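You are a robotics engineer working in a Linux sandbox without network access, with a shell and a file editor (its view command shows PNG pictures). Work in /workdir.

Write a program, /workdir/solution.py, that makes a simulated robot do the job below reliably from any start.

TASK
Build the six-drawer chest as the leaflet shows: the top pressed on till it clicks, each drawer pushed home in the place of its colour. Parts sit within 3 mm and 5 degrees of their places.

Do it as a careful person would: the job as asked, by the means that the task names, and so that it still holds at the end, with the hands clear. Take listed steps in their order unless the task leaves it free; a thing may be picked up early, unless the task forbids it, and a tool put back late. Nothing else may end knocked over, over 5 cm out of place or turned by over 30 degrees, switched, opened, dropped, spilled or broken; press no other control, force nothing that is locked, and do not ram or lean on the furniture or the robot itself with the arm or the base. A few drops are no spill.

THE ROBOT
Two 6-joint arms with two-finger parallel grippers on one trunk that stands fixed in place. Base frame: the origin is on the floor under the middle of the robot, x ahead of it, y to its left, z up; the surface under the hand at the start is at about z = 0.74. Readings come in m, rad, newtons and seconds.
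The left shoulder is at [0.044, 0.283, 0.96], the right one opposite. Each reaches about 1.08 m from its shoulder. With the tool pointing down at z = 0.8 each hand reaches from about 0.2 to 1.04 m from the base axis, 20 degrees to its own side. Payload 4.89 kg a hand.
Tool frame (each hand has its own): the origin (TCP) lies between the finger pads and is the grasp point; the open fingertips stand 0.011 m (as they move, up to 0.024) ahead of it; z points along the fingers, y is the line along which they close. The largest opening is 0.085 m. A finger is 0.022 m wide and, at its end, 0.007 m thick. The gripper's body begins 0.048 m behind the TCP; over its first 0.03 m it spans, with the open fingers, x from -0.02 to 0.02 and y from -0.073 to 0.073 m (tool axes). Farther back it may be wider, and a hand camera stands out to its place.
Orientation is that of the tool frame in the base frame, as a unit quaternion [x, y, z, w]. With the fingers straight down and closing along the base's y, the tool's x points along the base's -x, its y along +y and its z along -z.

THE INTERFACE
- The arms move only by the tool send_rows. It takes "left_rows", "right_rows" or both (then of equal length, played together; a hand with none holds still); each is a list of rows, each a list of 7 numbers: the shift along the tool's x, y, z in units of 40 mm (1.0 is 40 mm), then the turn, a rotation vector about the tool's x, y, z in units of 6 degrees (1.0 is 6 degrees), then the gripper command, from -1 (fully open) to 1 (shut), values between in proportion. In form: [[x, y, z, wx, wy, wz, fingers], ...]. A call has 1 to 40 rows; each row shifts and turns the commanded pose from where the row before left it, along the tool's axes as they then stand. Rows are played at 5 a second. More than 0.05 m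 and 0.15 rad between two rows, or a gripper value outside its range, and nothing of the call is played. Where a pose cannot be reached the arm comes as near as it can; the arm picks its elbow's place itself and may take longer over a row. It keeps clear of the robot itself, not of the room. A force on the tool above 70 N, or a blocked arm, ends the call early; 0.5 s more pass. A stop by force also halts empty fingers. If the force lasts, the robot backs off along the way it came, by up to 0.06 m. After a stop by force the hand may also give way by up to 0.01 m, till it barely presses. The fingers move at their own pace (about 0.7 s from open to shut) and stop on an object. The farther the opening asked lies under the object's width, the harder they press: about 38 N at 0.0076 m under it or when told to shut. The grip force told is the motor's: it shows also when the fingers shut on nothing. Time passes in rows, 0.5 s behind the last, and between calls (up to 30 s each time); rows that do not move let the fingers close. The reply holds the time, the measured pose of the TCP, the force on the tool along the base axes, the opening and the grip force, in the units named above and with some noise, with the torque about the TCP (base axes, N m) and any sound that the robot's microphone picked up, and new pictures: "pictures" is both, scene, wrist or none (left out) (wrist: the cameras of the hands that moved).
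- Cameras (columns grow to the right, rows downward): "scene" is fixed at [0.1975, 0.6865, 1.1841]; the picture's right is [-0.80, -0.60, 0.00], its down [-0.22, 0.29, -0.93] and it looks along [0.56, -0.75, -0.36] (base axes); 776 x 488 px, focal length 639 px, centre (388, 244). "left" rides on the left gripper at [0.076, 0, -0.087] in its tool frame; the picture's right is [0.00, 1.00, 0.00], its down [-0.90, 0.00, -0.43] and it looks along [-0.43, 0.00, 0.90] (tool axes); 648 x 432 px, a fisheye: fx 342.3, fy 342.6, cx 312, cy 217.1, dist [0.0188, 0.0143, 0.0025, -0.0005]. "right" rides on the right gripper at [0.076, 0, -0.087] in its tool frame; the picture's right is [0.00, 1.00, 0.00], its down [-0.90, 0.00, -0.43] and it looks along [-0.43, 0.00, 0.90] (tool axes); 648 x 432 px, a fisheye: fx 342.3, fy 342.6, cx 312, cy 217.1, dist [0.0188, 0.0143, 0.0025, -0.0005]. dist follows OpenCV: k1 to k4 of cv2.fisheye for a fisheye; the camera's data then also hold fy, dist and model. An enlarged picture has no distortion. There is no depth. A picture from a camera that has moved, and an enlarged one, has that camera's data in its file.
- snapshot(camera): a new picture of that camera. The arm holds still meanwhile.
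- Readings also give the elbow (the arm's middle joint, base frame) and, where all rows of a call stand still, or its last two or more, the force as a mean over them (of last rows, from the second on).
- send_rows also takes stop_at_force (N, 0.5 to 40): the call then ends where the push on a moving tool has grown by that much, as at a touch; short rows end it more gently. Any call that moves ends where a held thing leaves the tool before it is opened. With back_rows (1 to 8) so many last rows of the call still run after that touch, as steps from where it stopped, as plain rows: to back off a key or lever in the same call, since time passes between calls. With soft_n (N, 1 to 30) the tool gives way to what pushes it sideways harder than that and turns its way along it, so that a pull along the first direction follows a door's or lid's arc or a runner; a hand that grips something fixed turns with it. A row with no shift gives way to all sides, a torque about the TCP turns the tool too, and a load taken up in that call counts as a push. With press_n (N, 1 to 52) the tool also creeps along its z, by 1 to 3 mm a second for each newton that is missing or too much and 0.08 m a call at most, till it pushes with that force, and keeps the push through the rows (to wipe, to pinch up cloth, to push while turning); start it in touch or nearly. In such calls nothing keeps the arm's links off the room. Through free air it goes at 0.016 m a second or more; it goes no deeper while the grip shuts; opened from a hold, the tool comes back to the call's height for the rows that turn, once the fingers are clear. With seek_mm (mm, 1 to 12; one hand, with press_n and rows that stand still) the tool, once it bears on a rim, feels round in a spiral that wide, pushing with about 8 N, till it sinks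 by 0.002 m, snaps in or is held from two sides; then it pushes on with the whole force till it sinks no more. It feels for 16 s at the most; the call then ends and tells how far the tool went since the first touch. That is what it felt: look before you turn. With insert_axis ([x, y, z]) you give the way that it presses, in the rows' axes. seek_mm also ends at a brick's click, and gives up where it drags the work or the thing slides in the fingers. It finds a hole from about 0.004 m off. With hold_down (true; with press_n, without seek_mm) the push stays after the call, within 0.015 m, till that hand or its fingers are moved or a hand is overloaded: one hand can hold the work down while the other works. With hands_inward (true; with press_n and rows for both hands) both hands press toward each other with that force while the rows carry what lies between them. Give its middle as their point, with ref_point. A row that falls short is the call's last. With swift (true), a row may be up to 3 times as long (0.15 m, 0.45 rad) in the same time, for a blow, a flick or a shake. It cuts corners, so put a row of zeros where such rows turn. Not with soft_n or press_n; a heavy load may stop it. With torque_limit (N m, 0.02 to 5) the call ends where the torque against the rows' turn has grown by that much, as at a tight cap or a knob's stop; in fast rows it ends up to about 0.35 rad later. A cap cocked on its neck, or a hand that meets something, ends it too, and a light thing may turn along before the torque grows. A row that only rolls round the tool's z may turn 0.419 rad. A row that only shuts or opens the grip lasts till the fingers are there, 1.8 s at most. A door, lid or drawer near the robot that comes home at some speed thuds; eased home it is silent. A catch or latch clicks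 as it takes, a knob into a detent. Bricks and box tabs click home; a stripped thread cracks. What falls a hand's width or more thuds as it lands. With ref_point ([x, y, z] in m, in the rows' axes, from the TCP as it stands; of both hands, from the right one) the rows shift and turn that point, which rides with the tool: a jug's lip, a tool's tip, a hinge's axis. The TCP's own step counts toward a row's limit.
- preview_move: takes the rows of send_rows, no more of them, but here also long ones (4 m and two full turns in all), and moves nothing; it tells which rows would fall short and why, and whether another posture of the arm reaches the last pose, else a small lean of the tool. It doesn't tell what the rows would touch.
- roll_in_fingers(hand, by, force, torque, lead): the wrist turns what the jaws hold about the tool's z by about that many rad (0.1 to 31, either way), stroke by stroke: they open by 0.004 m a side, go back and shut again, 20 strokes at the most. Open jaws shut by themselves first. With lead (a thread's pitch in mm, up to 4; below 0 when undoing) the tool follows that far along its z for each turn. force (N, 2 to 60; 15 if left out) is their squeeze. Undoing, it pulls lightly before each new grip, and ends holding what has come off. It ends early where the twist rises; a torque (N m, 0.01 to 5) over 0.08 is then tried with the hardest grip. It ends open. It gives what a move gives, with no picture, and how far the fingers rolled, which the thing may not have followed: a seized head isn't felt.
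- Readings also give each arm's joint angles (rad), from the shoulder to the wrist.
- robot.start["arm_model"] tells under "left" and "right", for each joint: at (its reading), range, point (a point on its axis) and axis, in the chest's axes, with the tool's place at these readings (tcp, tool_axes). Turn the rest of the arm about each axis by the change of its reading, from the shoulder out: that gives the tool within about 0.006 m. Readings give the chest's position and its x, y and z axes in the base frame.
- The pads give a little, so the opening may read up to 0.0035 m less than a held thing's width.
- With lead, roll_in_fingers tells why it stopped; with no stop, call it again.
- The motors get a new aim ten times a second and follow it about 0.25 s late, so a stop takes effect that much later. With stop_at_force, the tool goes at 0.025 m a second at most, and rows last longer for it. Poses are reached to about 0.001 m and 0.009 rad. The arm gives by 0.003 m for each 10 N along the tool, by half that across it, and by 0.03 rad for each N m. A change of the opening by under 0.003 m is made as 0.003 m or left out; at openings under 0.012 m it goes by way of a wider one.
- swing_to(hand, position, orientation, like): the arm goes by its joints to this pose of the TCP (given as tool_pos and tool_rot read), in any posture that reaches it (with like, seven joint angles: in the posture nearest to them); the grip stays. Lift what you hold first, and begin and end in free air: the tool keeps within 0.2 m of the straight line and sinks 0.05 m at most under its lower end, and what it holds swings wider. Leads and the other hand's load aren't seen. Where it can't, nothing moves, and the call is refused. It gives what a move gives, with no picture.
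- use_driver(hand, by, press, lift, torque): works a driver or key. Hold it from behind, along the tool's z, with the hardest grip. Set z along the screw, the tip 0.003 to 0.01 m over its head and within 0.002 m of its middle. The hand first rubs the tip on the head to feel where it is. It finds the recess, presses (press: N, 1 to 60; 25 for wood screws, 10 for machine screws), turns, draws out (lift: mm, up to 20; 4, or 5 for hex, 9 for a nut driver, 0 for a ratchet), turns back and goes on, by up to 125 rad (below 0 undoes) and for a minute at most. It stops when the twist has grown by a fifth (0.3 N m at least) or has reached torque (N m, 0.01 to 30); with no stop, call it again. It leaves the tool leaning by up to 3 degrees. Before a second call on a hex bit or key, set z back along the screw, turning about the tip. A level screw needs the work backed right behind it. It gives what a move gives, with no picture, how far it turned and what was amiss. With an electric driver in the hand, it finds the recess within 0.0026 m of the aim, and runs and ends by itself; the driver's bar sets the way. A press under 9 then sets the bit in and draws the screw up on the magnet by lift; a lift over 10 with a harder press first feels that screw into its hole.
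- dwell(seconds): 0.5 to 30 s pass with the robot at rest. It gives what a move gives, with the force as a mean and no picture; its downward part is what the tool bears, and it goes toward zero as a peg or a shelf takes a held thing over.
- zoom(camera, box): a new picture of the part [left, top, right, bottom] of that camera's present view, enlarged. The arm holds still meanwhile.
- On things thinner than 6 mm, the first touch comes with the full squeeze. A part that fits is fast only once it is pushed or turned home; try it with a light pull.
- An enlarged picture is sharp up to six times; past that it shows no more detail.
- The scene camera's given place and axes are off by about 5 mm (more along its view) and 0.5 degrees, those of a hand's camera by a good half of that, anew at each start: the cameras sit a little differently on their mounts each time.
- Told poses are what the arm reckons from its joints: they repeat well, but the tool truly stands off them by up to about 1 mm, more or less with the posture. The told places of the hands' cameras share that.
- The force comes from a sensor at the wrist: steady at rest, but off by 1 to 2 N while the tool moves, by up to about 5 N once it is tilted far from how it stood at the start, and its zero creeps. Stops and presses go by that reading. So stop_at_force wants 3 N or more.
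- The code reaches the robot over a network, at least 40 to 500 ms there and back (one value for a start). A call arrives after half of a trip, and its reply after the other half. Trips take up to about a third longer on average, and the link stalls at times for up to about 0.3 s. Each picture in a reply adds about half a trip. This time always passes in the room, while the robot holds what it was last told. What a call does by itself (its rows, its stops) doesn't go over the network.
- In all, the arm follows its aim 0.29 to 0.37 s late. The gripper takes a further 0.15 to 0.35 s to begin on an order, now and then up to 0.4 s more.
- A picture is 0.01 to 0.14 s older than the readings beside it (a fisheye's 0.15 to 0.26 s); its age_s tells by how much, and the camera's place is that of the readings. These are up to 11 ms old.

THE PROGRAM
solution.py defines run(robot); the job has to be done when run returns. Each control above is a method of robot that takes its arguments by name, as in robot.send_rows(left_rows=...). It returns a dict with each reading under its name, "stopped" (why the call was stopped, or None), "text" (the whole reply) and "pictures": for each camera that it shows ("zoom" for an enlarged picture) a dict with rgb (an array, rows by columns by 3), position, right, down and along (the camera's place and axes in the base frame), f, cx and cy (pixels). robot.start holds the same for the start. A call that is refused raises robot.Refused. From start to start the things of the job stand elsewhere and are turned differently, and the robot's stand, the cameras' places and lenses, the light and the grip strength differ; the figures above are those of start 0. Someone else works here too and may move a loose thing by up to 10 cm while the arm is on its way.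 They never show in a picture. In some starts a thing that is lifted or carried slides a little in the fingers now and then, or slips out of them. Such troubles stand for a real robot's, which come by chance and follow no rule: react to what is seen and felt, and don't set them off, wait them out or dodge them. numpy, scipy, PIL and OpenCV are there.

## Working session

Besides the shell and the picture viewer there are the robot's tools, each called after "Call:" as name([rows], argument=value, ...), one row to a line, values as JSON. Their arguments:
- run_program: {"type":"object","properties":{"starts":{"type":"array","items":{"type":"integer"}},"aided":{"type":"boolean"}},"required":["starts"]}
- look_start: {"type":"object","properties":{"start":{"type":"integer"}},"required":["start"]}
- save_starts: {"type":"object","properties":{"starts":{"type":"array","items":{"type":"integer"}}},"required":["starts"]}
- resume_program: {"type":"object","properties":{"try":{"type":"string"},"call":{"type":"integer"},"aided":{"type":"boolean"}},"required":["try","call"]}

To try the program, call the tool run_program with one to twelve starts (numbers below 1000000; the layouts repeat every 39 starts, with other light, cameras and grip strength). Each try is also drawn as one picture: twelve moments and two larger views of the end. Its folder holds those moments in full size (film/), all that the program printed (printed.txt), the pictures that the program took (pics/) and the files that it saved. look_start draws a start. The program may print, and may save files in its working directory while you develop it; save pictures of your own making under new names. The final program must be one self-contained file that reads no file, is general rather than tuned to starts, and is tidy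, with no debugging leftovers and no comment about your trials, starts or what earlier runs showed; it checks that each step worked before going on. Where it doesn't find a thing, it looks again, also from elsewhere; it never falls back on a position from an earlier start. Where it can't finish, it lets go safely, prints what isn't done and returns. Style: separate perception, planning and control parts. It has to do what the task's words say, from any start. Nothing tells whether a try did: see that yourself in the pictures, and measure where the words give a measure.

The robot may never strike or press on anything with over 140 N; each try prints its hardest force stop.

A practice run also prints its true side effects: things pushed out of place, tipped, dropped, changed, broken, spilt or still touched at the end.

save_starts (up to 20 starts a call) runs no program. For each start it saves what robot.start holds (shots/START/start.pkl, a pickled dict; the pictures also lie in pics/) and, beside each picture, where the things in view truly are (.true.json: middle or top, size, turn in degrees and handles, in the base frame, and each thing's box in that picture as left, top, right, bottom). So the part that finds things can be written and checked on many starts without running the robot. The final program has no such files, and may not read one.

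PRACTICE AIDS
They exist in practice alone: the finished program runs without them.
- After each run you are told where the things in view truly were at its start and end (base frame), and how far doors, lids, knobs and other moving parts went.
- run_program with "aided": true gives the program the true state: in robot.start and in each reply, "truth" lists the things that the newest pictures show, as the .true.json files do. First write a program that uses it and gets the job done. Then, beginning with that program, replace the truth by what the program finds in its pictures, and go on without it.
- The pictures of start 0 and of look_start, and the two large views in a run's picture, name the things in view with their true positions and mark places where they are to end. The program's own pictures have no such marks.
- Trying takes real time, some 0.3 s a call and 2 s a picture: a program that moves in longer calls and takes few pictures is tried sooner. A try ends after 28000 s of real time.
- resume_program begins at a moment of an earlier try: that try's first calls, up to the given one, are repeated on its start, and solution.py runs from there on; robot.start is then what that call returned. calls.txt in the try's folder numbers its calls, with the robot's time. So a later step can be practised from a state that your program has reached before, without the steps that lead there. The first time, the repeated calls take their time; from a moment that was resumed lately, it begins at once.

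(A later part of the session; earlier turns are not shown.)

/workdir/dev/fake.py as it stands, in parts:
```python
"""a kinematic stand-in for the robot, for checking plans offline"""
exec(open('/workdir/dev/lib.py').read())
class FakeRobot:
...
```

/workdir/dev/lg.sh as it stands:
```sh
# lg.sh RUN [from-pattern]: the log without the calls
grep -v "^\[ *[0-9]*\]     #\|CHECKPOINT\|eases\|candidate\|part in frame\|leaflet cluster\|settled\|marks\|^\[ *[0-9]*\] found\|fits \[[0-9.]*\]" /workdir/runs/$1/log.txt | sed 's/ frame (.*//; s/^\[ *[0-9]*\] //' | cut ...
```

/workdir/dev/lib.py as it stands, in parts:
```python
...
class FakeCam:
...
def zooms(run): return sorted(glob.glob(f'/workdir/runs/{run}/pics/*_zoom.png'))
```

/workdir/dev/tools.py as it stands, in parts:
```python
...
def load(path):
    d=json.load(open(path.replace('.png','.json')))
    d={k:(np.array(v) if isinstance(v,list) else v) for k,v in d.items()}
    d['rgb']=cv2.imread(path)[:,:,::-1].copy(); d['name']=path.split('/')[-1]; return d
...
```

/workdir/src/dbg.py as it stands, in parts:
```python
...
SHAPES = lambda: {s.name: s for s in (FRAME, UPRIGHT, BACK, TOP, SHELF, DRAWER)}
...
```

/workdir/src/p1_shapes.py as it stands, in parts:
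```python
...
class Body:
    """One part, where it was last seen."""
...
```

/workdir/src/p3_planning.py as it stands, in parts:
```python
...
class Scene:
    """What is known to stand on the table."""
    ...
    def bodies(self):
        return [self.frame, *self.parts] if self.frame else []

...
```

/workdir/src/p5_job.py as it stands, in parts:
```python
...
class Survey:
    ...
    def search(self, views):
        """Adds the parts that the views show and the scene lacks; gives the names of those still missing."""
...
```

Call:
run_program(starts=[0,1,2,3,4,5])

```text
start 0: the program ran to its end; ended at 930 s after 484 calls; force stops 0; side effects: none; picture: runs/014_start0/film.png
truly, at the start (base frame, m): ribbed upright middle [0.85, 0.09, 0.811], turned -90.0 degrees; ribbed upright middle [0.85, 0.152, 0.811], turned -90.0 degrees; ribbed upright middle [0.85, 0.214, 0.811], turned -90.0 degrees; back sheet middle [0.83, 0.291, 0.811], turned 0.0 degrees; chest shelf middle [0.672, 0.052, 0.763], turned -90.0 degrees; chest shelf middle [0.672, 0.138, 0.763], turned -90.0 degrees; chest shelf middle [0.672, 0.224, 0.763], turned -90.0 degrees; chest shelf middle [0.672, 0.31, 0.763], turned -90.0 degrees; small yellow drawer middle [0.849, -0.312, 0.77], turned -90.0 degrees; small blue drawer middle [0.679, -0.22, 0.77], turned -90.0 degrees; small blue drawer middle [0.644, -0.493, 0.77], turned -84.0 degrees; small red drawer middle [0.849, -0.22, 0.77], turned -90.0 degrees; small red drawer middle [0.679, -0.404, 0.77], turned -90.0 degrees; small yellow drawer middle [0.679, -0.312, 0.77], turned -90.0 degrees; chest top middle [0.661, -0.07, 0.77], turned -90.0 degrees; chest frame middle [0.816, -0.07, 0.821], turned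 -90.0 degrees
truly, at the end (base frame, m): ribbed upright middle [0.816, -0.005, 0.821], turned -90.0 degrees; ribbed upright middle [0.816, -0.071, 0.821], turned -90.0 degrees; ribbed upright middle [0.816, -0.136, 0.821], turned -90.0 degrees; back sheet middle [0.872, -0.071, 0.821], turned -90.0 degrees; chest shelf middle [0.814, -0.103, 0.84], turned -90.0 degrees; chest shelf middle [0.814, -0.038, 0.84], turned -90.0 degrees; chest shelf middle [0.814, -0.104, 0.799], turned -90.0 degrees; chest shelf middle [0.814, -0.038, 0.799], turned -90.0 degrees; small yellow drawer middle [0.803, -0.037, 0.78], turned -90.0 degrees; small blue drawer middle [0.802, -0.104, 0.78], turned -90.0 degrees; small blue drawer middle [0.803, -0.038, 0.821], turned -90.0 degrees; small red drawer middle [0.803, -0.039, 0.862], turned -90.0 degrees; small red drawer middle [0.802, -0.103, 0.821], turned -90.0 degrees; small yellow drawer middle [0.802, -0.102, 0.862], turned -90.0 degrees; chest top middle [0.817, -0.07, 0.9], turned -90.0 degrees

start 1: the program crashed; ended at 568 s after 211 calls; force stops 0; side effects: none; picture: runs/014_start1/film.png
truly, at the start (base frame, m): ribbed upright middle [0.9, 0.04, 0.811], turned -90.0 degrees; ribbed upright middle [0.9, 0.102, 0.811], turned -90.0 degrees; ribbed upright middle [0.9, 0.164, 0.811], turned -90.0 degrees; back sheet middle [0.88, 0.241, 0.811], turned 0.0 degrees; chest shelf middle [0.722, 0.002, 0.763], turned -90.0 degrees; chest shelf middle [0.722, 0.088, 0.763], turned -90.0 degrees; chest shelf middle [0.722, 0.174, 0.763], turned -90.0 degrees; chest shelf middle [0.722, 0.26, 0.763], turned -90.0 degrees; small yellow drawer middle [0.899, -0.362, 0.77], turned -90.0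 degrees; small blue drawer middle [0.687, -0.287, 0.77], turned 90.0 degrees; small blue drawer middle [0.894, -0.494, 0.77], turned -96.0 degrees; small red drawer middle [0.899, -0.27, 0.77], turned -90.0 degrees; small red drawer middle [0.684, -0.489, 0.77], turned 53.0 degrees; small yellow drawer middle [0.729, -0.362, 0.77], turned -90.0 degrees; chest top middle [0.676, -0.14, 0.77], turned 100.0 degrees; chest kit board middle [0.805, -0.12, 0.758], turned -90.0 degrees
truly, at the end (base frame, m): ribbed upright middle [0.866, -0.186, 0.821], turned -90.0 degrees; ribbed upright middle [0.866, -0.054, 0.821], turned -90.0 degrees; ribbed upright middle [0.866, -0.121, 0.821], turned -90.0 degrees; back sheet middle [0.922, -0.121, 0.903], turned -90.0 degrees; chest shelf middle [0.722, 0.002, 0.763], turned -90.0 degrees; chest shelf middle [0.722, 0.088, 0.763], turned -90.0 degrees; chest shelf middle [0.722, 0.174, 0.763], turned -90.0 degrees; chest shelf middle [0.722, 0.26, 0.763], turned -90.0 degrees; small yellow drawer middle [0.899, -0.362, 0.77], turned -90.0 degrees; small blue drawer middle [0.687, -0.287, 0.77], turned 90.0 degrees; small blue drawer middle [0.894, -0.494, 0.77], turned -96.0 degrees; small red drawer middle [0.899, -0.27, 0.77], turned -90.0 degrees; small red drawer middle [0.684, -0.489, 0.77], turned 53.0 degrees; small yellow drawer middle [0.729, -0.362, 0.77], turned -90.0 degrees; chest top middle [0.676, -0.14, 0.77], turned 100.0 degrees
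the back sheet: the back sheet sits askew in the fingers
the back sheet: the back sheet is no longer where it was
Traceback (most recent call last):
  File "solution.py", line 1586, in carry_out
    arm = fetch(step)
  File "solution.py", line 1626, in fetch_back
    giver = self.needed(self.fetch(step, [plate_grip(BACK, -45, 45)], []))
                        ~~~~~~~~~~^^^^^^^^^^^^^^^^^^^^^^^^^^^^^^^^^^^^^^^
  File "solution.py", line 1618, in fetch
    self.handler.pick(*way)
    ~~~~~~~~~~~~~~~~~^^^^^^
  File "solution.py", line 1479, in pick
    raise Trouble(f"the {part.name} is no longer where it was")
<run_path>.Trouble: the back sheet is no longer where it was

During handling of the above exception, another exception occurred:

Traceback (most recent call last):
  File "solution.py", line 1814, in run
    builder.carry_out(step)
    ~~~~~~~~~~~~~~~~~^^^^^^
  File "solution.py", line 1602, in carry_out
    self.survey.find_parts()
    ~~~~~~~~~~~~~~~~~~~~~~^^
  File "solution.py", line 1394, in find_parts
    raise Trouble("not to be seen: " + ", ".join(missing))
<run_path>.Trouble: not to be seen: back sheet

start 2: the program ran to its end; ended at 1090 s after 529 calls; force stops 0; side effects: none; picture: runs/014_start2/film.png
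truly, at the start (base frame, m): ribbed upright middle [0.9, 0.14, 0.811], turned -90.0 degrees; ribbed upright middle [0.9, 0.202, 0.811], turned -90.0 degrees; ribbed upright middle [0.9, 0.264, 0.811], turned -90.0 degrees; back sheet middle [0.88, 0.341, 0.811], turned 0.0 degrees; chest shelf middle [0.722, 0.102, 0.763], turned -90.0 degrees; chest shelf middle [0.722, 0.188, 0.763], turned -90.0 degrees; chest shelf middle [0.722, 0.274, 0.763], turned -90.0 degrees; chest shelf middle [0.722, 0.36, 0.763], turned -90.0 degrees; small yellow drawer middle [0.899, -0.262, 0.77], turned -90.0 degrees; small blue drawer middle [0.729, -0.17, 0.77], turned -90.0 degrees; small blue drawer middle [0.908, -0.417, 0.77], turned -81.0 degrees; small red drawer middle [0.899, -0.17, 0.77], turned -90.0 degrees; small red drawer middle [0.687, -0.414, 0.77], turned -76.0 degrees; small yellow drawer middle [0.729, -0.262, 0.77], turned -90.0 degrees; chest top middle [0.711, -0.02, 0.77], turned -90.0 degrees
truly, at the end (base frame, m): ribbed upright middle [0.866, 0.045, 0.821], turned -90.0 degrees; ribbed upright middle [0.866, -0.02, 0.821], turned -90.0 degrees; ribbed upright middle [0.866, -0.086, 0.821], turned -90.0 degrees; back sheet middle [0.923, -0.02, 0.821], turned -90.0 degrees; chest shelf middle [0.863, -0.053, 0.84], turned -90.0 degrees; chest shelf middle [0.864, 0.013, 0.84], turned -90.0 degrees; chest shelf middle [0.864, -0.053, 0.799], turned -90.0 degrees; chest shelf middle [0.863, 0.013, 0.799], turned -90.0 degrees; small yellow drawer middle [0.852, -0.052, 0.862], turned -90.0 degrees; small blue drawer middle [0.853, -0.053, 0.78], turned -90.0 degrees; small blue drawer middle [0.853, 0.013, 0.821], turned -90.0 degrees; small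 red drawer middle [0.853, -0.053, 0.821], turned -90.0 degrees; small red drawer middle [0.853, 0.013, 0.862], turned -90.0 degrees; small yellow drawer middle [0.852, 0.012, 0.78], turned -91.0 degrees; chest top middle [0.867, -0.02, 0.9], turned -90.0 degrees
the upper right shelf: the shelf sits askew in the fingers

start 3: the program crashed; ended at 883 s after 427 calls; force stops 0; side effects: none; picture: runs/014_start3/film.png
truly, at the start (base frame, m): ribbed upright middle [0.9, 0.14, 0.811], turned -90.0 degrees; ribbed upright middle [0.9, 0.202, 0.811], turned -90.0 degrees; ribbed upright middle [0.9, 0.264, 0.811], turned -90.0 degrees; back sheet middle [0.88, 0.341, 0.811], turned 0.0 degrees; chest shelf middle [0.722, 0.102, 0.763], turned -90.0 degrees; chest shelf middle [0.722, 0.188, 0.763], turned -90.0 degrees; chest shelf middle [0.722, 0.274, 0.763], turned -90.0 degrees; chest shelf middle [0.722, 0.36, 0.763], turned -90.0 degrees; small yellow drawer middle [0.899, -0.262, 0.77], turned -90.0 degrees; small blue drawer middle [0.729, -0.17, 0.77], turned -90.0 degrees; small blue drawer middle [0.921, -0.379, 0.77], turned -147.0 degrees; small red drawer middle [0.899, -0.17, 0.77], turned -90.0 degrees; small red drawer middle [0.699, -0.376, 0.77], turned 174.0 degrees; small yellow drawer middle [0.697, -0.257, 0.77], turned -90.0 degrees; chest top middle [0.711, -0.02, 0.77], turned -90.0 degrees; chest kit board middle [0.805, -0.02, 0.758], turned -90.0 degrees
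truly, at the end (base frame, m): ribbed upright middle [0.866, 0.045, 0.821], turned -90.0 degrees; ribbed upright middle [0.866, -0.02, 0.821], turned -90.0 degrees; ribbed upright middle [0.866, -0.086, 0.821], turned -90.0 degrees; back sheet middle [0.922, -0.02, 0.821], turned -90.0 degrees; chest shelf middle [0.864, -0.053, 0.84], turned -90.0 degrees; chest shelf middle [0.863, 0.013, 0.84], turned -90.0 degrees; chest shelf middle [0.863, -0.052, 0.799], turned -90.0 degrees; chest shelf middle [0.863, 0.012, 0.799], turned -90.0 degrees; small yellow drawer middle [0.852, 0.013, 0.78], turned -90.0 degrees; small blue drawer middle [0.729, -0.17, 0.77], turned -90.0 degrees; small blue drawer middle [0.852, -0.053, 0.78], turned -90.0 degrees; small red drawer middle [0.899, -0.17, 0.77], turned -90.0 degrees; small red drawer middle [0.699, -0.376, 0.77], turned 174.0 degrees; small yellow drawer middle [0.697, -0.257, 0.77], turned -90.0 degrees; chest top middle [0.867, -0.02, 0.9], turned -90.0 degrees
the lower left shelf: the shelf slipped out of the left hand
the bottom right drawer: the blue drawer does not go home
Traceback (most recent call last):
  File "solution.py", line 1596, in carry_out
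    return self.bring_home(arm, part, step)
           ~~~~~~~~~~~~~~~^^^^^^^^^^^^^^^^^
  File "solution.py", line 1778, in bring_home
    raise Trouble(f"the {part.name} does not go home")
<run_path>.Trouble: the blue drawer does not go home

During handling of the above exception, another exception occurred:

Traceback (most recent call last):
  File "solution.py", line 1814, in run
    builder.carry_out(step)
    ~~~~~~~~~~~~~~~~~^^^^^^
  File "solution.py", line 1602, in carry_out
    self.survey.find_parts()
    ~~~~~~~~~~~~~~~~~~~~~~^^
  File "solution.py", line 1394, in find_parts
    raise Trouble("not to be seen: " + ", ".join(missing))
<run_path>.Trouble: not to be seen: drawer

start 4: the program crashed; ended at 694 s after 272 calls; force stops 0; side effects: none; picture: runs/014_start4/film.png
truly, at the start (base frame, m): ribbed upright middle [0.9, 0.14, 0.811], turned -90.0 degrees; ribbed upright middle [0.9, 0.202, 0.811], turned -90.0 degrees; ribbed upright middle [0.9, 0.264, 0.811], turned -90.0 degrees; back sheet middle [0.88, 0.341, 0.811], turned 0.0 degrees; chest shelf middle [0.722, 0.102, 0.763], turned -90.0 degrees; chest shelf middle [0.722, 0.188, 0.763], turned -90.0 degrees; chest shelf middle [0.722, 0.274, 0.763], turned -90.0 degrees; chest shelf middle [0.722, 0.36, 0.763], turned -90.0 degrees; small yellow drawer middle [0.899, -0.262, 0.77], turned -90.0 degrees; small blue drawer middle [0.729, -0.17, 0.77], turned -90.0 degrees; small blue drawer middle [0.899, -0.354, 0.77], turned -90.0 degrees; small red drawer middle [0.899, -0.17, 0.77], turned -90.0 degrees; small red drawer middle [0.767, -0.387, 0.77], turned 2.0 degrees; small yellow drawer middle [0.664, -0.285, 0.77], turned -161.0 degrees; chest top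 middle [0.711, -0.02, 0.77], turned -90.0 degrees; chest kit board middle [0.805, -0.02, 0.758], turned -90.0 degrees
truly, at the end (base frame, m): ribbed upright middle [0.866, 0.045, 0.821], turned -90.0 degrees; ribbed upright middle [0.865, -0.021, 0.821], turned -90.0 degrees; ribbed upright middle [0.866, -0.086, 0.821], turned -90.0 degrees; back sheet middle [0.921, -0.02, 0.821], turned -90.0 degrees; chest shelf middle [0.722, 0.102, 0.763], turned -90.0 degrees; chest shelf middle [0.722, 0.188, 0.763], turned -90.0 degrees; chest shelf middle [0.722, 0.274, 0.763], turned -90.0 degrees; chest shelf middle [0.722, 0.36, 0.763], turned -90.0 degrees; small yellow drawer middle [0.899, -0.262, 0.77], turned -90.0 degrees; small blue drawer middle [0.729, -0.17, 0.77], turned -90.0 degrees; small blue drawer middle [0.899, -0.354, 0.77], turned -90.0 degrees; small red drawer middle [0.899, -0.17, 0.77], turned -90.0 degrees; small red drawer middle [0.767, -0.387, 0.77], turned 2.0 degrees; small yellow drawer middle [0.664, -0.285, 0.77], turned -161.0 degrees; chest top middle [0.711, -0.02, 0.77], turned -90.0 degrees
the right upright: the upright slipped out of the left hand
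the back sheet: the back sheet does not go home
the back sheet: the back sheet is no longer where it was
the back sheet: the back sheet is no longer where it was
the back sheet: the back sheet is no longer where it was
the back sheet: the back sheet is no longer where it was
Traceback (most recent call last):
  File "solution.py", line 1814, in run
    builder.carry_out(step)
    ~~~~~~~~~~~~~~~~~^^^^^^
  File "solution.py", line 1603, in carry_out
    raise Trouble(f"{step.title} did not go in")
<run_path>.Trouble: the back sheet did not go in

start 5: the program crashed; ended at 653 s after 281 calls; force stops 0; side effects: none; picture: runs/014_start5/film.png
truly, at the start (base frame, m): ribbed upright middle [0.9, 0.14, 0.811], turned -90.0 degrees; ribbed upright middle [0.9, 0.202, 0.811], turned -90.0 degrees; ribbed upright middle [0.9, 0.264, 0.811], turned -90.0 degrees; back sheet middle [0.88, 0.341, 0.811], turned 0.0 degrees; chest shelf middle [0.722, 0.102, 0.763], turned -90.0 degrees; chest shelf middle [0.722, 0.188, 0.763], turned -90.0 degrees; chest shelf middle [0.722, 0.274, 0.763], turned -90.0 degrees; chest shelf middle [0.722, 0.36, 0.763], turned -90.0 degrees; small yellow drawer middle [0.899, -0.262, 0.77], turned -90.0 degrees; small blue drawer middle [0.729, -0.17, 0.77], turned -90.0 degrees; small blue drawer middle [0.947, -0.408, 0.77], turned -8.0 degrees; small red drawer middle [0.875, -0.174, 0.77], turned 86.0 degrees; small red drawer middle [0.719, -0.407, 0.77], turned -23.0 degrees; small yellow drawer middle [0.693, -0.27, 0.77], turned 85.0 degrees; chest top middle [0.711, -0.02, 0.77], turned -90.0 degrees; chest kit board middle [0.805, -0.02, 0.758], turned -90.0 degrees
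truly, at the end (base frame, m): ribbed upright middle [0.865, 0.045, 0.821], turned -90.0 degrees; ribbed upright middle [0.865, -0.02, 0.821], turned -90.0 degrees; ribbed upright middle [0.866, -0.086, 0.821], turned -90.0 degrees; back sheet middle [0.921, -0.019, 0.903], turned -89.0 degrees; chest shelf middle [0.722, 0.102, 0.763], turned -90.0 degrees; chest shelf middle [0.722, 0.188, 0.763], turned -90.0 degrees; chest shelf middle [0.722, 0.274, 0.763], turned -90.0 degrees; chest shelf middle [0.722, 0.36, 0.763], turned -90.0 degrees; small yellow drawer middle [0.899, -0.262, 0.77], turned -90.0 degrees; small blue drawer middle [0.729, -0.17, 0.77], turned -90.0 degrees; small blue drawer middle [0.947, -0.408, 0.77], turned -8.0 degrees; small red drawer middle [0.875, -0.174, 0.77], turned 86.0 degrees; small red drawer middle [0.719, -0.407, 0.77], turned -23.0 degrees; small yellow drawer middle [0.693, -0.27, 0.77], turned 85.0 degrees; chest top middle [0.711, -0.02, 0.77], turned -90.0 degrees
the back sheet: the back sheet sits askew in the fingers
the back sheet: the back sheet sits askew in the fingers
the back sheet: the back sheet sits askew in the fingers
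the back sheet: the back sheet is no longer where it was
the back sheet: the back sheet is not seen where the fingers should have it
Traceback (most recent call last):
  File "solution.py", line 1814, in run
    builder.carry_out(step)
    ~~~~~~~~~~~~~~~~~^^^^^^
  File "solution.py", line 1603, in carry_out
    raise Trouble(f"{step.title} did not go in")
<run_path>.Trouble: the back sheet did not go in
```

```bash
cd /workdir; for s in 1 4 5; do echo "== $s"; sh dev/lg.sh 014_start$s | sed -n '/STEP the back/,$p' | head -32; done; grep -h -i "slip\|left the\|thud\|heard" runs/014_start*/log.txt | grep -v "heard: snap" | sed 's/err .* gap/gap/' | cut -c1-260 | head -20
```

```text
== 1
STEP the back sheet grey
  still there back sheet 1.0 (-0.66 -0.01 0.24 | 0.04 0.01 -0.03)
  gauge back sheet 0.96 moved (5.50 -0.13 5.60 | 0.09 -4.14 0.05)
  gauge back sheet 0.87 moved (-1.34 -0.48 -2.66 | -0.09 1.98 0.03)
    fits [0.55, 0.84]
  gauge back sheet 0.84 moved (-3.94 -0.19 -9.04 | -0.20 2.23 0.23)
TROUBLE the back sheet sits askew in the fingers
  still there back sheet 0.47 (0.74 -2.50 -0.17 | -0.41 0.04 -1.10)
TROUBLE the back sheet is no longer where it was
== 4
STEP the back sheet grey
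  still there back sheet 1.0 (-0.38 0.41 0.26 | -0.01 0.05 -0.05)
  gauge back sheet 0.88 moved (-4.30 -0.35 -1.85 | 0.14 1.36 -0.38)
  gauge back sheet 0.81 moved (2.32 0.49 1.36 | 0.15 -0.98 0.36)
  gauge back sheet 0.95 moved (-3.94 -0.62 0.65 | -0.19 0.50 -0.38)
  gauge back sheet 0.96 moved (0.60 -0.00 -0.63 | -0.06 0.06 0.08)
  threaded True [[-75.72, -0.37, -18.71], [75.28, -0.27, -19.18]] [-2.51 -0.93 -1.64]
  down 9 False (-0.67 -0.09 10.59 | 0.00 0.11 0.01) [-2.3  -1.11 -1.77]
  seat back sheet 0.98 (-0.72 0.23 2.35 | -0.05 -0.00 -0.06)
  pushed False [ 0.6 -0.4  1.4] [-1.84 -0.22  3.01]
  seat back sheet 0.95 (-0.06 0.20 5.53 | -0.05 -0.03 -0.07)
  pushed False [-0.2  0.4  1.3] [-1.31 -0.15  2.1 ]
  seat back sheet 0.94 (-0.42 0.13 5.28 | -0.06 0.02 -0.06)
  pushed False [0.1 0.6 1.4] [-1.45 -0.12  2.31]
  seat back sheet 0.94 (-0.30 0.13 5.89 | -0.07 -0.03 -0.08)
  pushed False [0.1 0.3 1.4] [-0.78  0.01  2.11]
TROUBLE the back sheet does not go home
  still there back sheet 0.27 (1.21 0.07 -0.11 | -0.20 0.01 -1.46)
TROUBLE the back sheet is no longer where it was
  still there back sheet 0.54 (-0.04 0.21 -0.04 | 0.08 0.00 0.11)
TROUBLE the back sheet is no longer where it was
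  still there back sheet 0.27 (1.46 -0.94 -0.08 | -1.35 0.01 -1.41)
TROUBLE the back sheet is no longer where it was
  still there back sheet 0.57 (-1.73 0.04 -0.18 | 0.48 0.00 0.09)
TROUBLE the back sheet is no longer where it was
== 5
STEP the back sheet grey
  still there back sheet 1.0 (-1.02 -0.36 0.12 | -0.02 0.03 -0.06)
  gauge back sheet 0.89 moved (5.46 0.31 3.74 | 0.05 -3.87 0.13)
  gauge back sheet 0.84 moved (4.88 -0.21 6.06 | -0.04 -4.53 -0.02)
TROUBLE the back sheet sits askew in the fingers
    fits [0.77, 0.76, 0.77, 0.86]
  gauge back sheet 0.86 moved (-0.13 0.07 1.74 | 0.00 -3.34 -0.11)
  still there back sheet 1.0 (-0.55 -0.53 0.25 | -0.11 0.02 -0.01)
  gauge back sheet 0.85 moved (4.15 0.19 3.00 | 0.02 -3.36 0.06)
    fits [0.76, 0.78, 0.76, 0.77, 0.76, 0.75]
  gauge back sheet 0.78 moved (4.24 -0.21 7.05 | -0.03 -4.79 0.02)
TROUBLE the back sheet sits askew in the fingers
  gauge back sheet 0.89 moved (1.09 -0.13 4.63 | -0.05 -1.53 -0.15)
  still there back sheet 0.97 (-1.35 0.06 0.25 | -0.09 0.08 0.08)
  gauge back sheet 0.91 moved (4.80 0.07 4.13 | 0.03 -3.34 0.01)
  gauge back sheet 0.82 moved (5.70 -0.16 5.67 | -0.07 -5.01 0.11)
  gauge back sheet 0.87 moved (11.08 -0.83 -8.82 | -0.25 -8.00 -0.13)
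TROUBLE the back sheet sits askew in the fingers
  still there back sheet 0.55 (-0.06 -0.30 0.11 | 0.49 -0.00 0.04)
TROUBLE the back sheet is no longer where it was
  still there back sheet 0.62 (-1.02 0.51 0.21 | 0.23 -0.02 0.12)
    fits [0.42, 0.58, 0.62, 0.67, 0.61, 0.56]
  gauge back sheet 0.67 moved (61.44 -0.54 -3.20 | -0.09 -0.79 0.10)
    fits [0.28, 0.29, 0.35, 0.32, 0.36, 0.27]
  gauge back sheet 0.36 moved (-40.21 1.38 6.93 | 0.02 -6.36 0.72)
TROUBLE the back sheet is not seen where the fingers should have it
    fits [0.5, 0.5, 0.51, 0.49, 0.49, 0.53]
  gauge back sheet 0.53 moved (21.42 -0.68 3.17 | -0.33 -0.12 0.01)
[1167]     #439 t=847 right [674.2 -36.7 882.9] gap 0.0 | stopped in row 1 (right hand): the held thing left the tool; the commanded pose is now the measured one
[ 584]     #199 t=422 left [671.6 360.  833. ] gap 40.0 | stopped in row 7 (left hand): the held thing left the tool; the commanded pose is now the measured one
[ 584] TROUBLE the shelf slipped out of the left hand
[ 164]     #48 t=111 left [901.8 262.9 920. ] gap 0.0 | stopped in row 7 (left hand): the held thing left the tool; the commanded pose is now the measured one
[ 164] TROUBLE the upright slipped out of the left hand
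```

```bash
cd /workdir; ls runs/014_start5/*back* | head -4; ls runs/014_start4/*back* | head -8; python3 - <<'EOF'
import cv2, numpy as np, glob
a=sorted(glob.glob('/workdir/runs/014_start5/*gauge_back*'))[:2]; b=sorted(glob.glob('/workdir/runs/014_start4/*seat_back*'))[:2]; c=sorted(glob.glob('/workdir/runs/014_start4/*gauge_back*'))[3]
top=np.hstack([cv2.imread(f) for f in a]); bot=np.hstack([cv2.imread(f) for f in b]+[cv2.imread(c)[:,648:]])
cv2.imwrite('/tmp/m.png',cv2.resize(np.vstack([top,bot]),None,fx=.85,fy=.85,interpolation=cv2.INTER_AREA))
EOF
```

```text
runs/014_start5/d016_there_back_sheet.jpg
runs/014_start5/d017_gauge_back_sheet.jpg
runs/014_start5/d018_gauge_back_sheet.jpg
runs/014_start5/d019_gauge_back_sheet.jpg
runs/014_start4/d017_there_back_sheet.jpg
runs/014_start4/d018_gauge_back_sheet.jpg
runs/014_start4/d019_gauge_back_sheet.jpg
runs/014_start4/d020_gauge_back_sheet.jpg
runs/014_start4/d021_gauge_back_sheet.jpg
runs/014_start4/d022_seat_back_sheet.jpg
runs/014_start4/d023_seat_back_sheet.jpg
runs/014_start4/d024_seat_back_sheet.jpg
```

View /tmp/m.png

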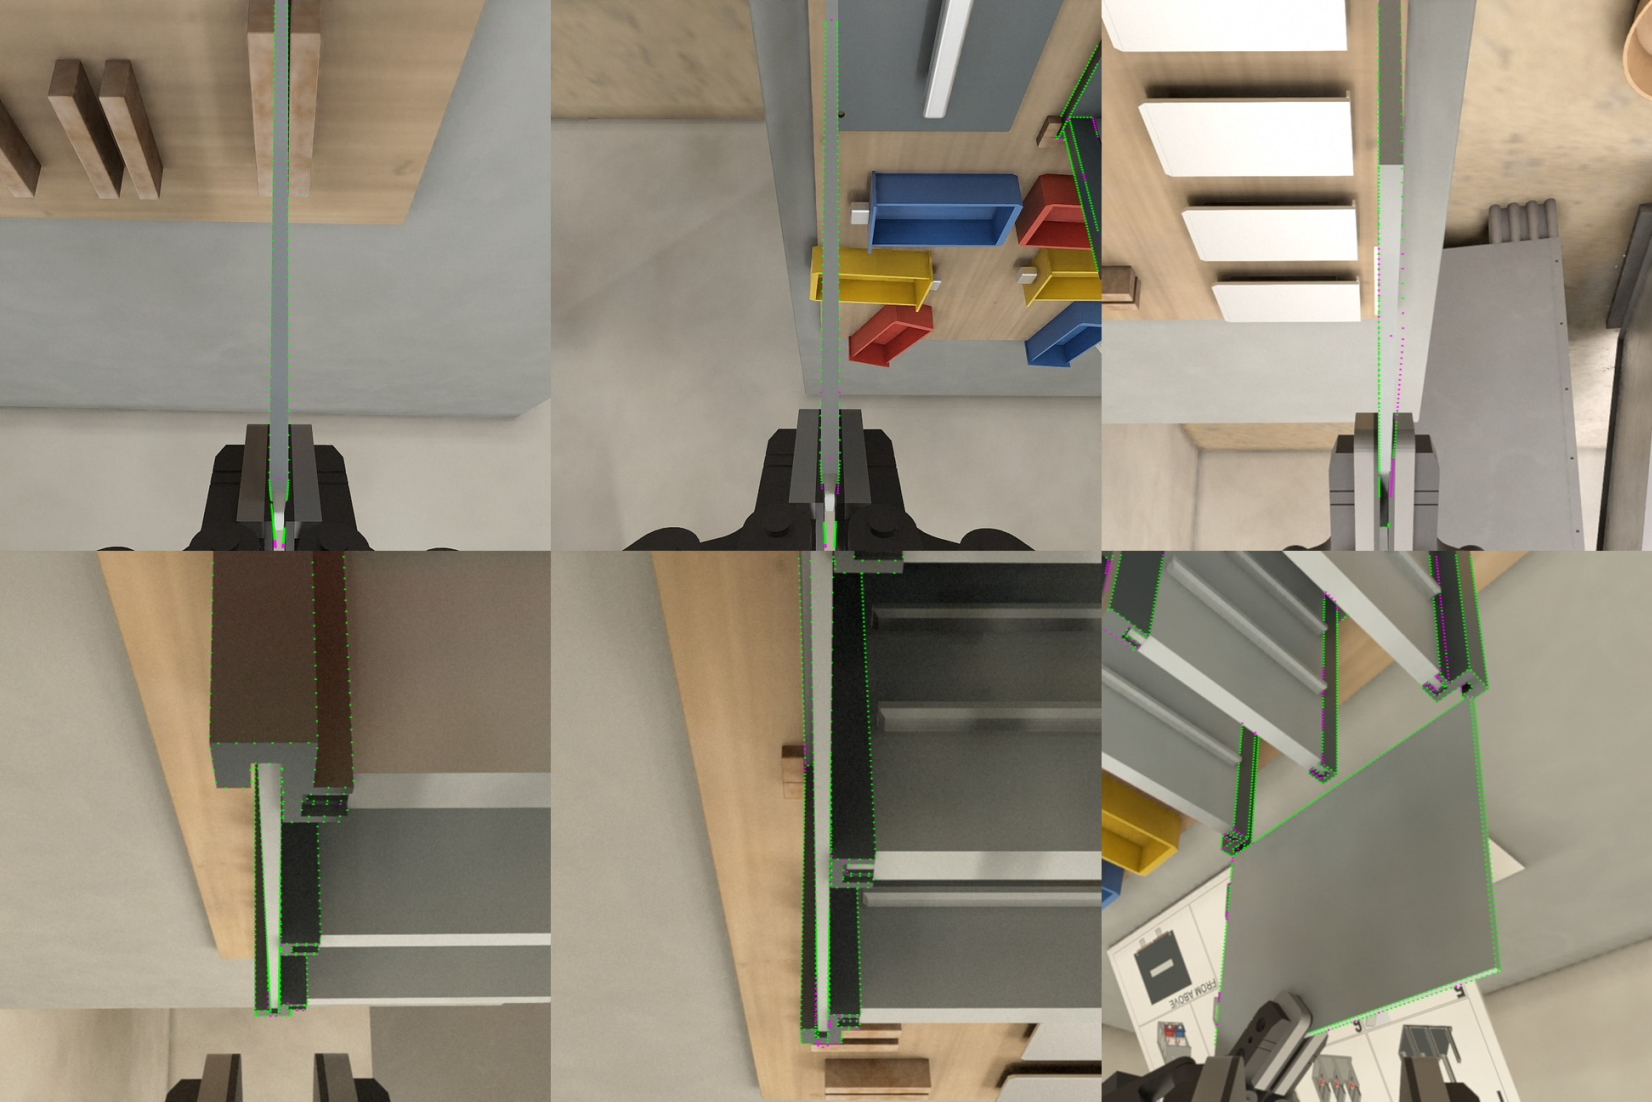

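```bash
cd /workdir; echo == 3; sh dev/lg.sh 014_start3 | sed -n '/STEP the lower left/,/STEP the lower right/p;/STEP the bottom right/,$p' | head -40; echo == 2;  sh dev/lg.sh 014_start2 | sed -n '/STEP the upper right/,/STEP the bottom left/p'; echo == 4; sh dev/lg.sh 014_start4 | sed -n '/STEP the right up/,/STEP the middle up/p'; for s in 0 2 3; do sh dev/lg.sh 014_start$s | grep "seat\|pushed" | awk '{printf "%s; ", $0} END {print ""}' | sed 's/  */ /g; s/seat //g; s/ | [-0-9. ]*)/)/g; s/pushed \(True\|False\) \[[^]]*\] \[[^]]*\]/P\1/g'; done
```

```text
== 3
STEP the lower left shelf grey
  still there shelf 1.0 (0.83 0.30 0.15 | 0.00 -0.00 0.03)
TROUBLE the shelf slipped out of the left hand
  still there shelf 1.0 (1.24 -0.38 -0.32 | 0.00 -0.00 0.02)
  gauge shelf 0.99 moved (0.83 0.02 -0.42 | 0.12 -0.17 0.34)
  gauge shelf 0.97 moved (-0.48 0.25 0.81 | 0.19 4.28 -0.25)
  slid False (-27.06 -0.16 5.68 | 0.12 -0.13 0.21) [0.12 0.4  0.36]
  seat shelf 0.96 (-27.05 -0.30 1.02 | 0.01 -0.00 0.18)
  pushed False [ 0.4  0.2 -0.1] [-0.2   0.52  0.86]
  seat shelf 0.95 (2.84 -0.28 0.82 | 0.02 0.01 0.07)
STEP the lower right shelf grey
STEP the bottom right drawer blue
  still there blue drawer 1.0 (0.43 0.01 -0.92 | 0.00 -0.00 0.08)
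  gauge blue drawer 0.97 moved (0.49 0.20 -0.67 | 0.01 -0.14 -0.01)
  gauge blue drawer 0.94 moved (-0.26 -0.13 -0.50 | 0.13 0.09 0.02)
  slid False (-44.09 0.57 1.02 | 0.06 0.02 -0.23) [-1.36  0.4  -1.24]
  seat blue drawer 0.99 (-44.29 0.53 -1.84 | 0.01 -0.08 -0.14)
  pushed False [-0.5  0.1 -0.2] [-1.49  0.25 -0.2 ]
  seat blue drawer 0.89 (-4.24 -0.42 0.50 | -0.01 0.82 0.27)
  pushed False [1.  0.4 0.6] [-1.36 -0.04 -0.51]
  seat blue drawer 0.91 (-4.58 -0.47 0.53 | 0.00 0.76 -0.10)
  pushed False [0.7 0.3 0.3] [-1.27  0.44 -0.14]
  seat blue drawer 0.88 (-5.06 -0.53 0.54 | -0.05 0.86 0.18)
  pushed False [1.  0.3 0.6] [-1.42  0.37 -0.3 ]
TROUBLE the blue drawer does not go home
== 2
STEP the upper right shelf grey
  still there shelf 1.0 (0.69 -0.64 0.00 | -0.00 -0.00 0.02)
    fits [0.78, 0.78, 0.92]
  gauge shelf 0.92 moved (5.12 -0.09 -1.33 | -0.36 22.20 -0.03)
  gauge shelf 0.91 moved (3.53 -0.02 -0.74 | -0.05 -1.15 0.03)
TROUBLE the shelf sits askew in the fingers
  gauge shelf 1.0 moved (0.97 0.03 0.94 | 0.13 0.08 -0.01)
  still there shelf 1.0 (1.03 -0.23 -0.00 | -0.00 -0.00 0.01)
  gauge shelf 0.99 moved (0.15 -0.26 0.00 | -0.30 -0.13 0.15)
  gauge shelf 0.97 moved (0.02 0.11 0.18 | 0.05 -0.05 -0.05)
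  slid False (-29.23 -0.57 6.17 | -0.04 0.03 0.06) [-1.32 -1.01 -2.28]
  seat shelf 0.9 (-27.17 -0.21 -0.81 | 0.03 -0.01 0.20)
  pushed False [ 0.7 -0.4  0.1] [-1.22 -0.52 -1.39]
  seat shelf 0.85 (2.51 -0.33 -0.36 | -0.01 0.03 0.11)
STEP the bottom left drawer yellow
== 4
STEP the right upright grey
  still there upright 0.89 (0.91 0.12 -0.46 | -0.07 0.07 0.14)
TROUBLE the upright slipped out of the left hand
  still there upright 0.85 (2.14 0.36 -0.61 | 0.01 0.03 0.01)
  gauge upright 0.92 moved (-0.20 0.19 0.53 | 0.28 0.04 0.20)
  gauge upright 0.88 moved (-1.37 -0.53 -0.03 | -0.26 0.04 -0.17)
  gauge upright 0.86 moved (0.01 -0.07 0.29 | -0.00 -0.08 0.02)
  threaded True [[-49.7, 0.2, -20.11], [50.3, 0.11, -20.11]] [ 2.47  0.67 -4.8 ]
  down -1.5 False (0.71 -0.25 0.29 | -0.09 -0.11 -0.10) [ 2.03  0.24 -2.47]
  seat upright 0.92 (-0.82 -0.18 0.30 | 0.06 -0.10 -0.03)
STEP the middle upright grey
 upright 0.95 (-0.75 -0.43 -0.02); upright 0.87 (-0.46 -0.58 -0.69); upright 0.9 (-0.12 -0.55 0.10); back sheet 0.99 (-0.17 0.35 0.16); top 0.99 (0.45 -0.09 1.28); PFalse; top 0.98 (0.10 -0.68 0.13); shelf 0.95 (-28.62 -0.71 0.84); PFalse; shelf 0.92 (2.47 -0.69 0.78); shelf 0.93 (-28.46 -0.02 1.00); PFalse; shelf 0.89 (3.53 -0.20 0.81); shelf 0.96 (-26.86 -0.82 -0.76); PFalse; shelf 0.96 (3.07 -0.76 -0.27); shelf 0.95 (-26.02 -0.35 -1.06); PFalse; shelf 0.95 (2.89 -0.21 -0.57); yellow drawer 0.99 (-43.62 -0.25 -1.92); PFalse; yellow drawer 0.98 (0.83 0.41 -1.15); blue drawer 0.99 (-42.85 -0.58 -1.92); PFalse; blue drawer 0.99 (1.66 -0.93 -1.23); blue drawer 1.0 (-43.32 -0.22 -0.76); PFalse; blue drawer 0.93 (-0.43 -0.75 0.09); red drawer 1.0 (-42.85 -0.51 -0.65); PFalse; red drawer 0.96 (-0.75 -0.41 0.05); red drawer 1.0 (-43.91 -0.18 1.58); PFalse; red drawer 0.8 (1.17 -1.05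 1.49); yellow drawer 1.0 (-43.84 -0.70 1.42); PFalse; yellow drawer 0.89 (-6.36 0.05 1.73); PFalse; yellow drawer 0.88 (4.56 -0.02 1.25); 
 upright 0.99 (0.37 -0.04 0.15); upright 0.88 (-0.46 0.27 -0.44); upright 0.91 (-0.65 -0.37 -0.16); back sheet 0.99 (-0.34 0.54 0.72); top 0.98 (0.27 0.20 0.68); PFalse; top 0.96 (-0.01 -0.02 -0.06); shelf 0.92 (-28.34 0.77 0.93); PFalse; shelf 0.91 (2.39 0.55 0.97); shelf 0.82 (-28.58 0.49 1.04); PFalse; shelf 0.88 (2.62 0.05 0.89); shelf 0.97 (-27.63 0.81 -0.70); PFalse; shelf 0.95 (2.72 0.28 -0.28); shelf 0.9 (-27.17 -0.21 -0.81); PFalse; shelf 0.85 (2.51 -0.33 -0.36); yellow drawer 0.98 (-43.23 0.34 -1.77); PFalse; yellow drawer 0.81 (-0.11 0.08 -1.02); blue drawer 0.98 (-43.50 0.23 -1.75); PFalse; blue drawer 0.98 (1.12 -0.42 -1.15); blue drawer 0.99 (-43.79 -0.49 -0.55); PFalse; blue drawer 0.96 (-0.50 -0.14 0.32); red drawer 0.99 (-41.94 -0.83 -0.92); PFalse; red drawer 0.97 (-3.86 -0.03 -0.29); PFalse; red drawer 0.86 (-0.63 0.08 0.42); red drawer 1.0 (-43.61 -0.31 1.53); PFalse; red drawer 0.99 (3.29 0.52 1.54); yellow drawer 0.99 (-43.81 1.10 1.51); PFalse; yellow drawer 0.88 (4.45 -0.20 1.25); 
 upright 0.98 (0.39 -0.09 0.17); upright 0.94 (0.39 0.31 -0.10); upright 0.92 (-0.09 -0.50 0.05); back sheet 0.95 (-0.17 -0.21 2.15); PFalse; back sheet 0.93 (-0.93 0.56 0.99); top 0.9 (-0.34 0.27 1.14); PFalse; top 0.89 (-0.18 -0.03 -0.00); shelf 0.96 (-27.05 -0.30 1.02); PFalse; shelf 0.95 (2.84 -0.28 0.82); shelf 1.0 (-28.56 0.38 0.90); PFalse; shelf 0.97 (2.04 0.62 0.72); shelf 0.95 (-27.73 0.98 -0.85); PFalse; shelf 0.97 (3.13 0.36 -0.39); shelf 0.96 (-26.82 -0.18 -0.59); PFalse; shelf 0.96 (3.46 -0.12 -0.29); yellow drawer 1.0 (-44.54 0.51 -1.84); PTrue; yellow drawer 0.99 (1.40 0.37 -1.27); blue drawer 0.99 (-44.29 0.53 -1.84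); PFalse; blue drawer 0.89 (-4.24 -0.42 0.50); PFalse; blue drawer 0.91 (-4.58 -0.47 0.53); PFalse; blue drawer 0.88 (-5.06 -0.53 0.54); PFalse; 
```

```bash
cd /workdir; python3 - <<'EOF'
import cv2, numpy as np, glob
a=sorted(glob.glob('/workdir/runs/014_start0/*gauge_upright*'))[2]; b=sorted(glob.glob('/workdir/runs/014_start0/*seat_yellow*'))[3]; c=sorted(glob.glob('/workdir/runs/014_start3/*seat_blue*'))[1]
cv2.imwrite('/tmp/m.png',np.hstack([cv2.imread(a)[:,648:],cv2.imread(b),cv2.imread(c)]))
EOF
```

```text
(no output)
```

View /tmp/m.png

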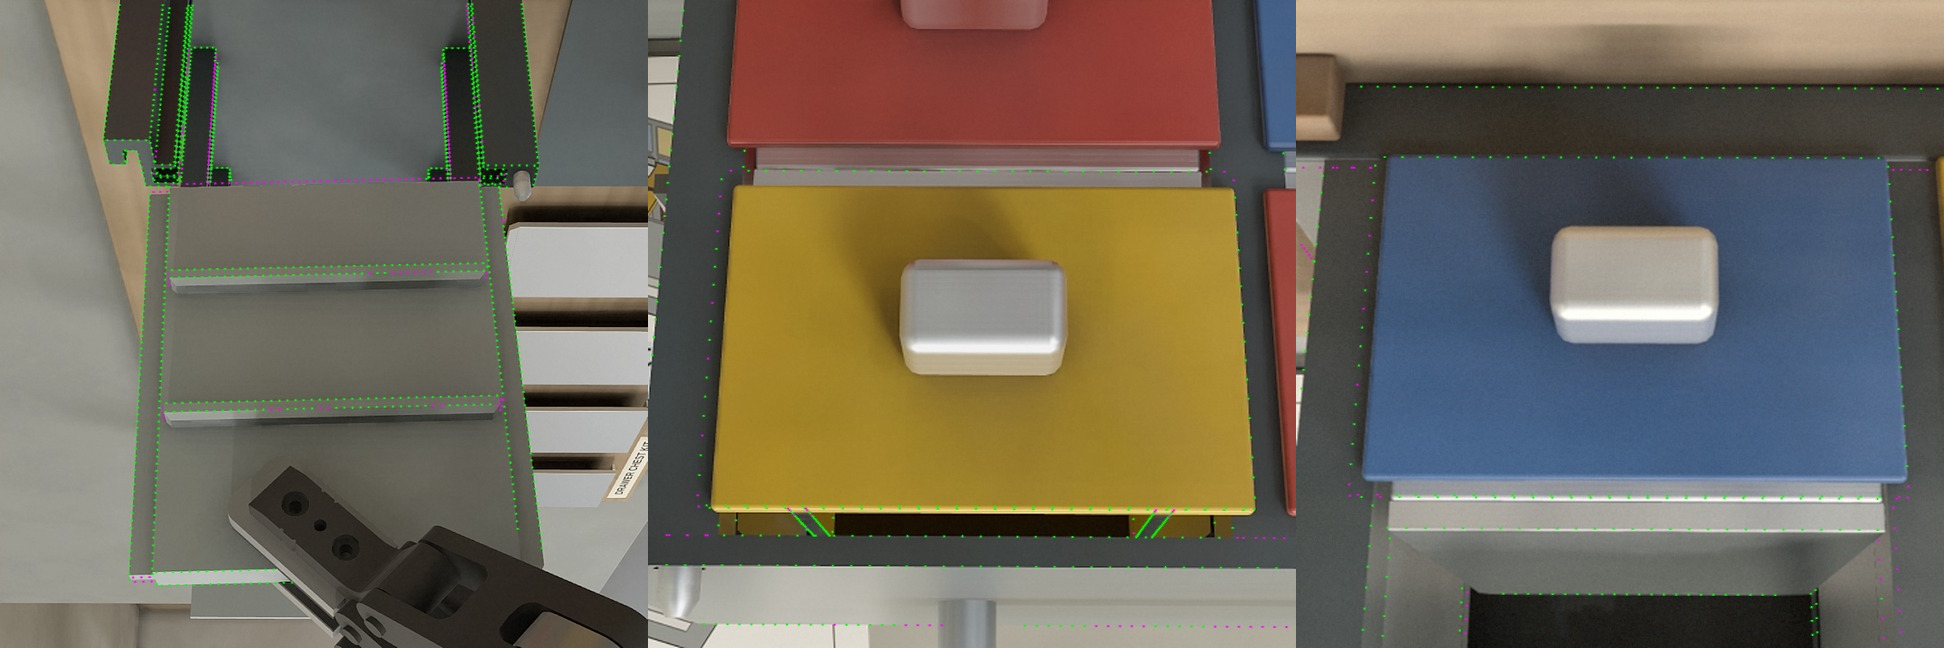

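```bash
cd /workdir; cat > dev/replay.py <<'EOF'
"""offline replay of the fits of a (non-resumed) run"""
exec(open('/workdir/dev/lib.py').read())
import re, os
def load_state(run,n):
    st=pickle.load(open(f'/workdir/runs/{run}/state_{n:04d}.pkl','rb'))
    sc=Scene(); bodies=[Body(SHAPES()[a],p,c,s) for a,p,c,s in st['bodies']]
    sc.frame,sc.parts,sc.colours,sc.datum=bodies[0],bodies[1:],st['colours'],st['datum']
    cams={}
    for h,v in st['arms'].items(): cams[h]=FakeCam(); cams[h].mount_error=v[2]
    return sc,cams,st,bodies
def events(run):
    """(kind, name, step title, [(call, hand, gap)], previous checkpoint, next 'placed' checkpoint, line)"""
    lines=open(f'/workdir/runs/{run}/log.txt').read().split('\n'); out=[]; n=0; gap={}; hand=None; title=None; prev=None
    zs=[int(os.path.basename(f)[:3]) for f in zooms(run)]
    for i,l in enumerate(lines):
        m=re.search(r'#(\d+) t=\d+ (\w+) .* gap ([\d.]+)',l)
        if m: n=int(m[1]); hand=m[2]; gap[hand]=float(m[3]); continue
        m=re.search(r'CHECKPOINT call (\d+)',l)
        if m: prev=int(m[1])
        m=re.search(r'STEP (the .*) (\w+)$',l)
        if m: title=m[1]
        m=re.search(r'\]   (seat|gauge|still there) ([a-z ]+) [\d.]+',l)
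        if m:
            calls=[]
            while n+1 in zs and (not calls or m[1]=='gauge'): n+=1; calls.append(n)
            nxt=next((int(re.search(r'call (\d+)',k)[1]) for k in lines[i:] if 'CHECKPOINT' in k and 'placed' in k),None)
            out.append(dict(kind=m[1],name=m[2],title=title,calls=calls,gap=dict(gap),hand=hand,prev=prev,next=nxt,line=l))
    return out
def view_of(run,call,cams,gap):
    p=f'/workdir/runs/{run}/pics/{call:03d}_zoom.png'; d=json.load(open(p.replace('.png','.json')))
    h=d.get('camera') or d.get('name'); 
    return p,d
EOF
python3 - <<'EOF'
exec(open('/workdir/dev/replay.py').read())
e=events('014_start0'); print(len(e), e[2]); print(json.load(open(zooms('014_start0')[30].replace('.png','.json'))))
EOF
sed -n 1,105p dev/geofit.py | head -60; du -sh runs; df -h /workdir | tail -1
```

```text
87 {'kind': 'gauge', 'name': 'upright', 'title': 'the right upright', 'calls': [], 'gap': {'left': 8.9, 'right': 85.2}, 'hand': 'right', 'prev': 49, 'next': 74, 'line': '[ 164]   gauge upright 0.88 moved (-0.84 -0.01 0.58 | -0.02 -0.13 -0.01) frame (816.86 -70.37 752.18 | 0.00 0.00 0.04)'}
{'position': [0.7369, 0.152, 0.9283], 'right': [-0.0014, 1.0, -0.0002], 'down': [0.3354, 0.0006, 0.9421], 'along': [0.9421, 0.0011, -0.3354], 'f': 596.2, 'cx': 315.7, 'cy': 435.3, 'age_s': 0.204}
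"""development only: fit part dimensions + camera mount from saved pictures"""
import sys; sys.path.insert(0,'/workdir/dev')
from tools import *
def box_edges(boxes,step=2.0):
    "returns (box idx, axis, corner sel (3), frac) for real edges"
    B=np.array(boxes,float); out=[]
    lo=B.min(2); hi=B.max(2)
    def inside(P): return ((P[:,None]>lo)&(P[:,None]<hi)).all(2).any(1)
    for bi in range(len(B)):
        for a in range(3):
            b,c=(a+1)%3,(a+2)%3; L=hi[bi,a]-lo[bi,a]
            if L<2.4: continue
            n=max(1,int(L/step)); fr=(np.arange(n)+0.5)/n
            for sb in (0,1):
                for sc in (0,1):
                    W=np.zeros((n,3)); W[:,a]=fr; W[:,b]=sb; W[:,c]=sc
                    P=B[bi,:,0]+W*(B[bi,:,1]-B[bi,:,0])
                    cnt=0
                    for eb in (-.03,.03):
                        for ec in (-.03,.03):
                            Q=P.copy(); Q[:,b]+=eb; Q[:,c]+=ec; cnt=cnt+inside(Q)
                    for i in np.nonzero(cnt%2==1)[0]: out.append((bi,a,*W[i]))
    return np.array(out)
def pts_of(boxes,E):
    B=np.array(boxes,float)[E[:,0].astype(int)]; return B[:,:,0]+E[:,2:]*(B[:,:,1]-B[:,:,0])
def hidden(P,eye,boxes):
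    B=np.array(boxes,float); lo=B.min(2)+0.04; hi=B.max(2)-0.04
    d=eye-P; d=np.where(abs(d)<1e-9,1e-9,d)
    t0=(lo-P[:,None])/d[:,None]; t1=(hi-P[:,None])/d[:,None]
    a=np.minimum(t0,t1).max(2); b=np.maximum(t0,t1).min(2)
    return ((a<b)&(b>0)&(a<1)).any(1)
def candidates(pic,X,T,reach,sig=1.0):
    q=project(pic,X); t=project(pic,X+T*1e-4)-q; L=np.linalg.norm(t,axis=1); t/=L[:,None]+1e-12
    n=np.c_[-t[:,1],t[:,0]]; h,w=pic['rgb'].shape[:2]
    ok=(q[:,0]>4)&(q[:,0]<w-4)&(q[:,1]>4)&(q[:,1]<h-4)&((X-pic['position'])@pic['along']>0.01)
    s=np.arange(-reach,reach+1)
    key=('im',sig)
    if key not in pic['cache']: pic['cache'][key]=cv2.GaussianBlur(np.sqrt(pic['rgb'].astype(np.float32)+8)*20,(0,0),sig)
    im=pic['cache'][key]; col=0
    if not ok.any(): return ok,n,np.zeros((len(X),1)),np.zeros((len(X),1))
    for k in (-2,0,2):
        G=(q[:,None]+s[None,:,None]*n[:,None]+k*t[:,None]-0.5).astype(np.float32); G[~ok]=0
        col=col+cv2.remap(im,G[...,0],G[...,1],cv2.INTER_LINEAR,borderMode=cv2.BORDER_REPLICATE)/3
    g=np.linalg.norm(col[:,2:]-col[:,:-2],axis=2)/2
    a,b,c=g[:,:-2],g[:,1:-1],g[:,2:]
    pk=(b>a)&(b>=c)&(b>1.8)
    off=s[2:-2]+0.5*(a-c)/np.minimum(a-2*b+c,-1e-6)*pk
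    st=np.where(pk,b/(b+5),0)
    k=np.argsort(-st,axis=1)[:,:6]
    return ok,n,np.take_along_axis(off,k,1),np.take_along_axis(st,k,1)
def fit(views,model,par,free,poses,cam,pose_sig,cam_sig=(3e-3,5e-3),view_sig=(3e-4,5e-4),sched=(2,1,0.5,0.25,0.12,0.08),keep=None,verbose=True,extra=None):
    """views: list of (pic, group id); poses: list of [R,t] instances; par: dict"""
    groups=sorted({g for _,g in views}); dv={g:np.zeros(6) for g in groups}
    for p,_ in views: p.setdefault('cache',{})
    nf=len(free); no=6*len(poses); N=nf+no+6+6*len(groups); cam=cam.copy(); cam0=cam.copy()
    acc=np.zeros(N)
    pr=np.r_[np.full(nf,1/2.),np.tile(1/np.array(pose_sig),len(poses)),np.repeat(1/np.array(cam_sig),3),np.tile(np.repeat(1/np.array(view_sig),3),len(groups))]
    for sg in sched:
        boxes=model(par); E=box_edges(boxes); P=pts_of(boxes,E); T=np.eye(3)[E[:,1].astype(int)]
        if keep is not None: m=keep(P,T,par); E,P,T=E[m],P[m],T[m]
634M	runs
/dev/vda        252G  2.1G   80G   3% /
```

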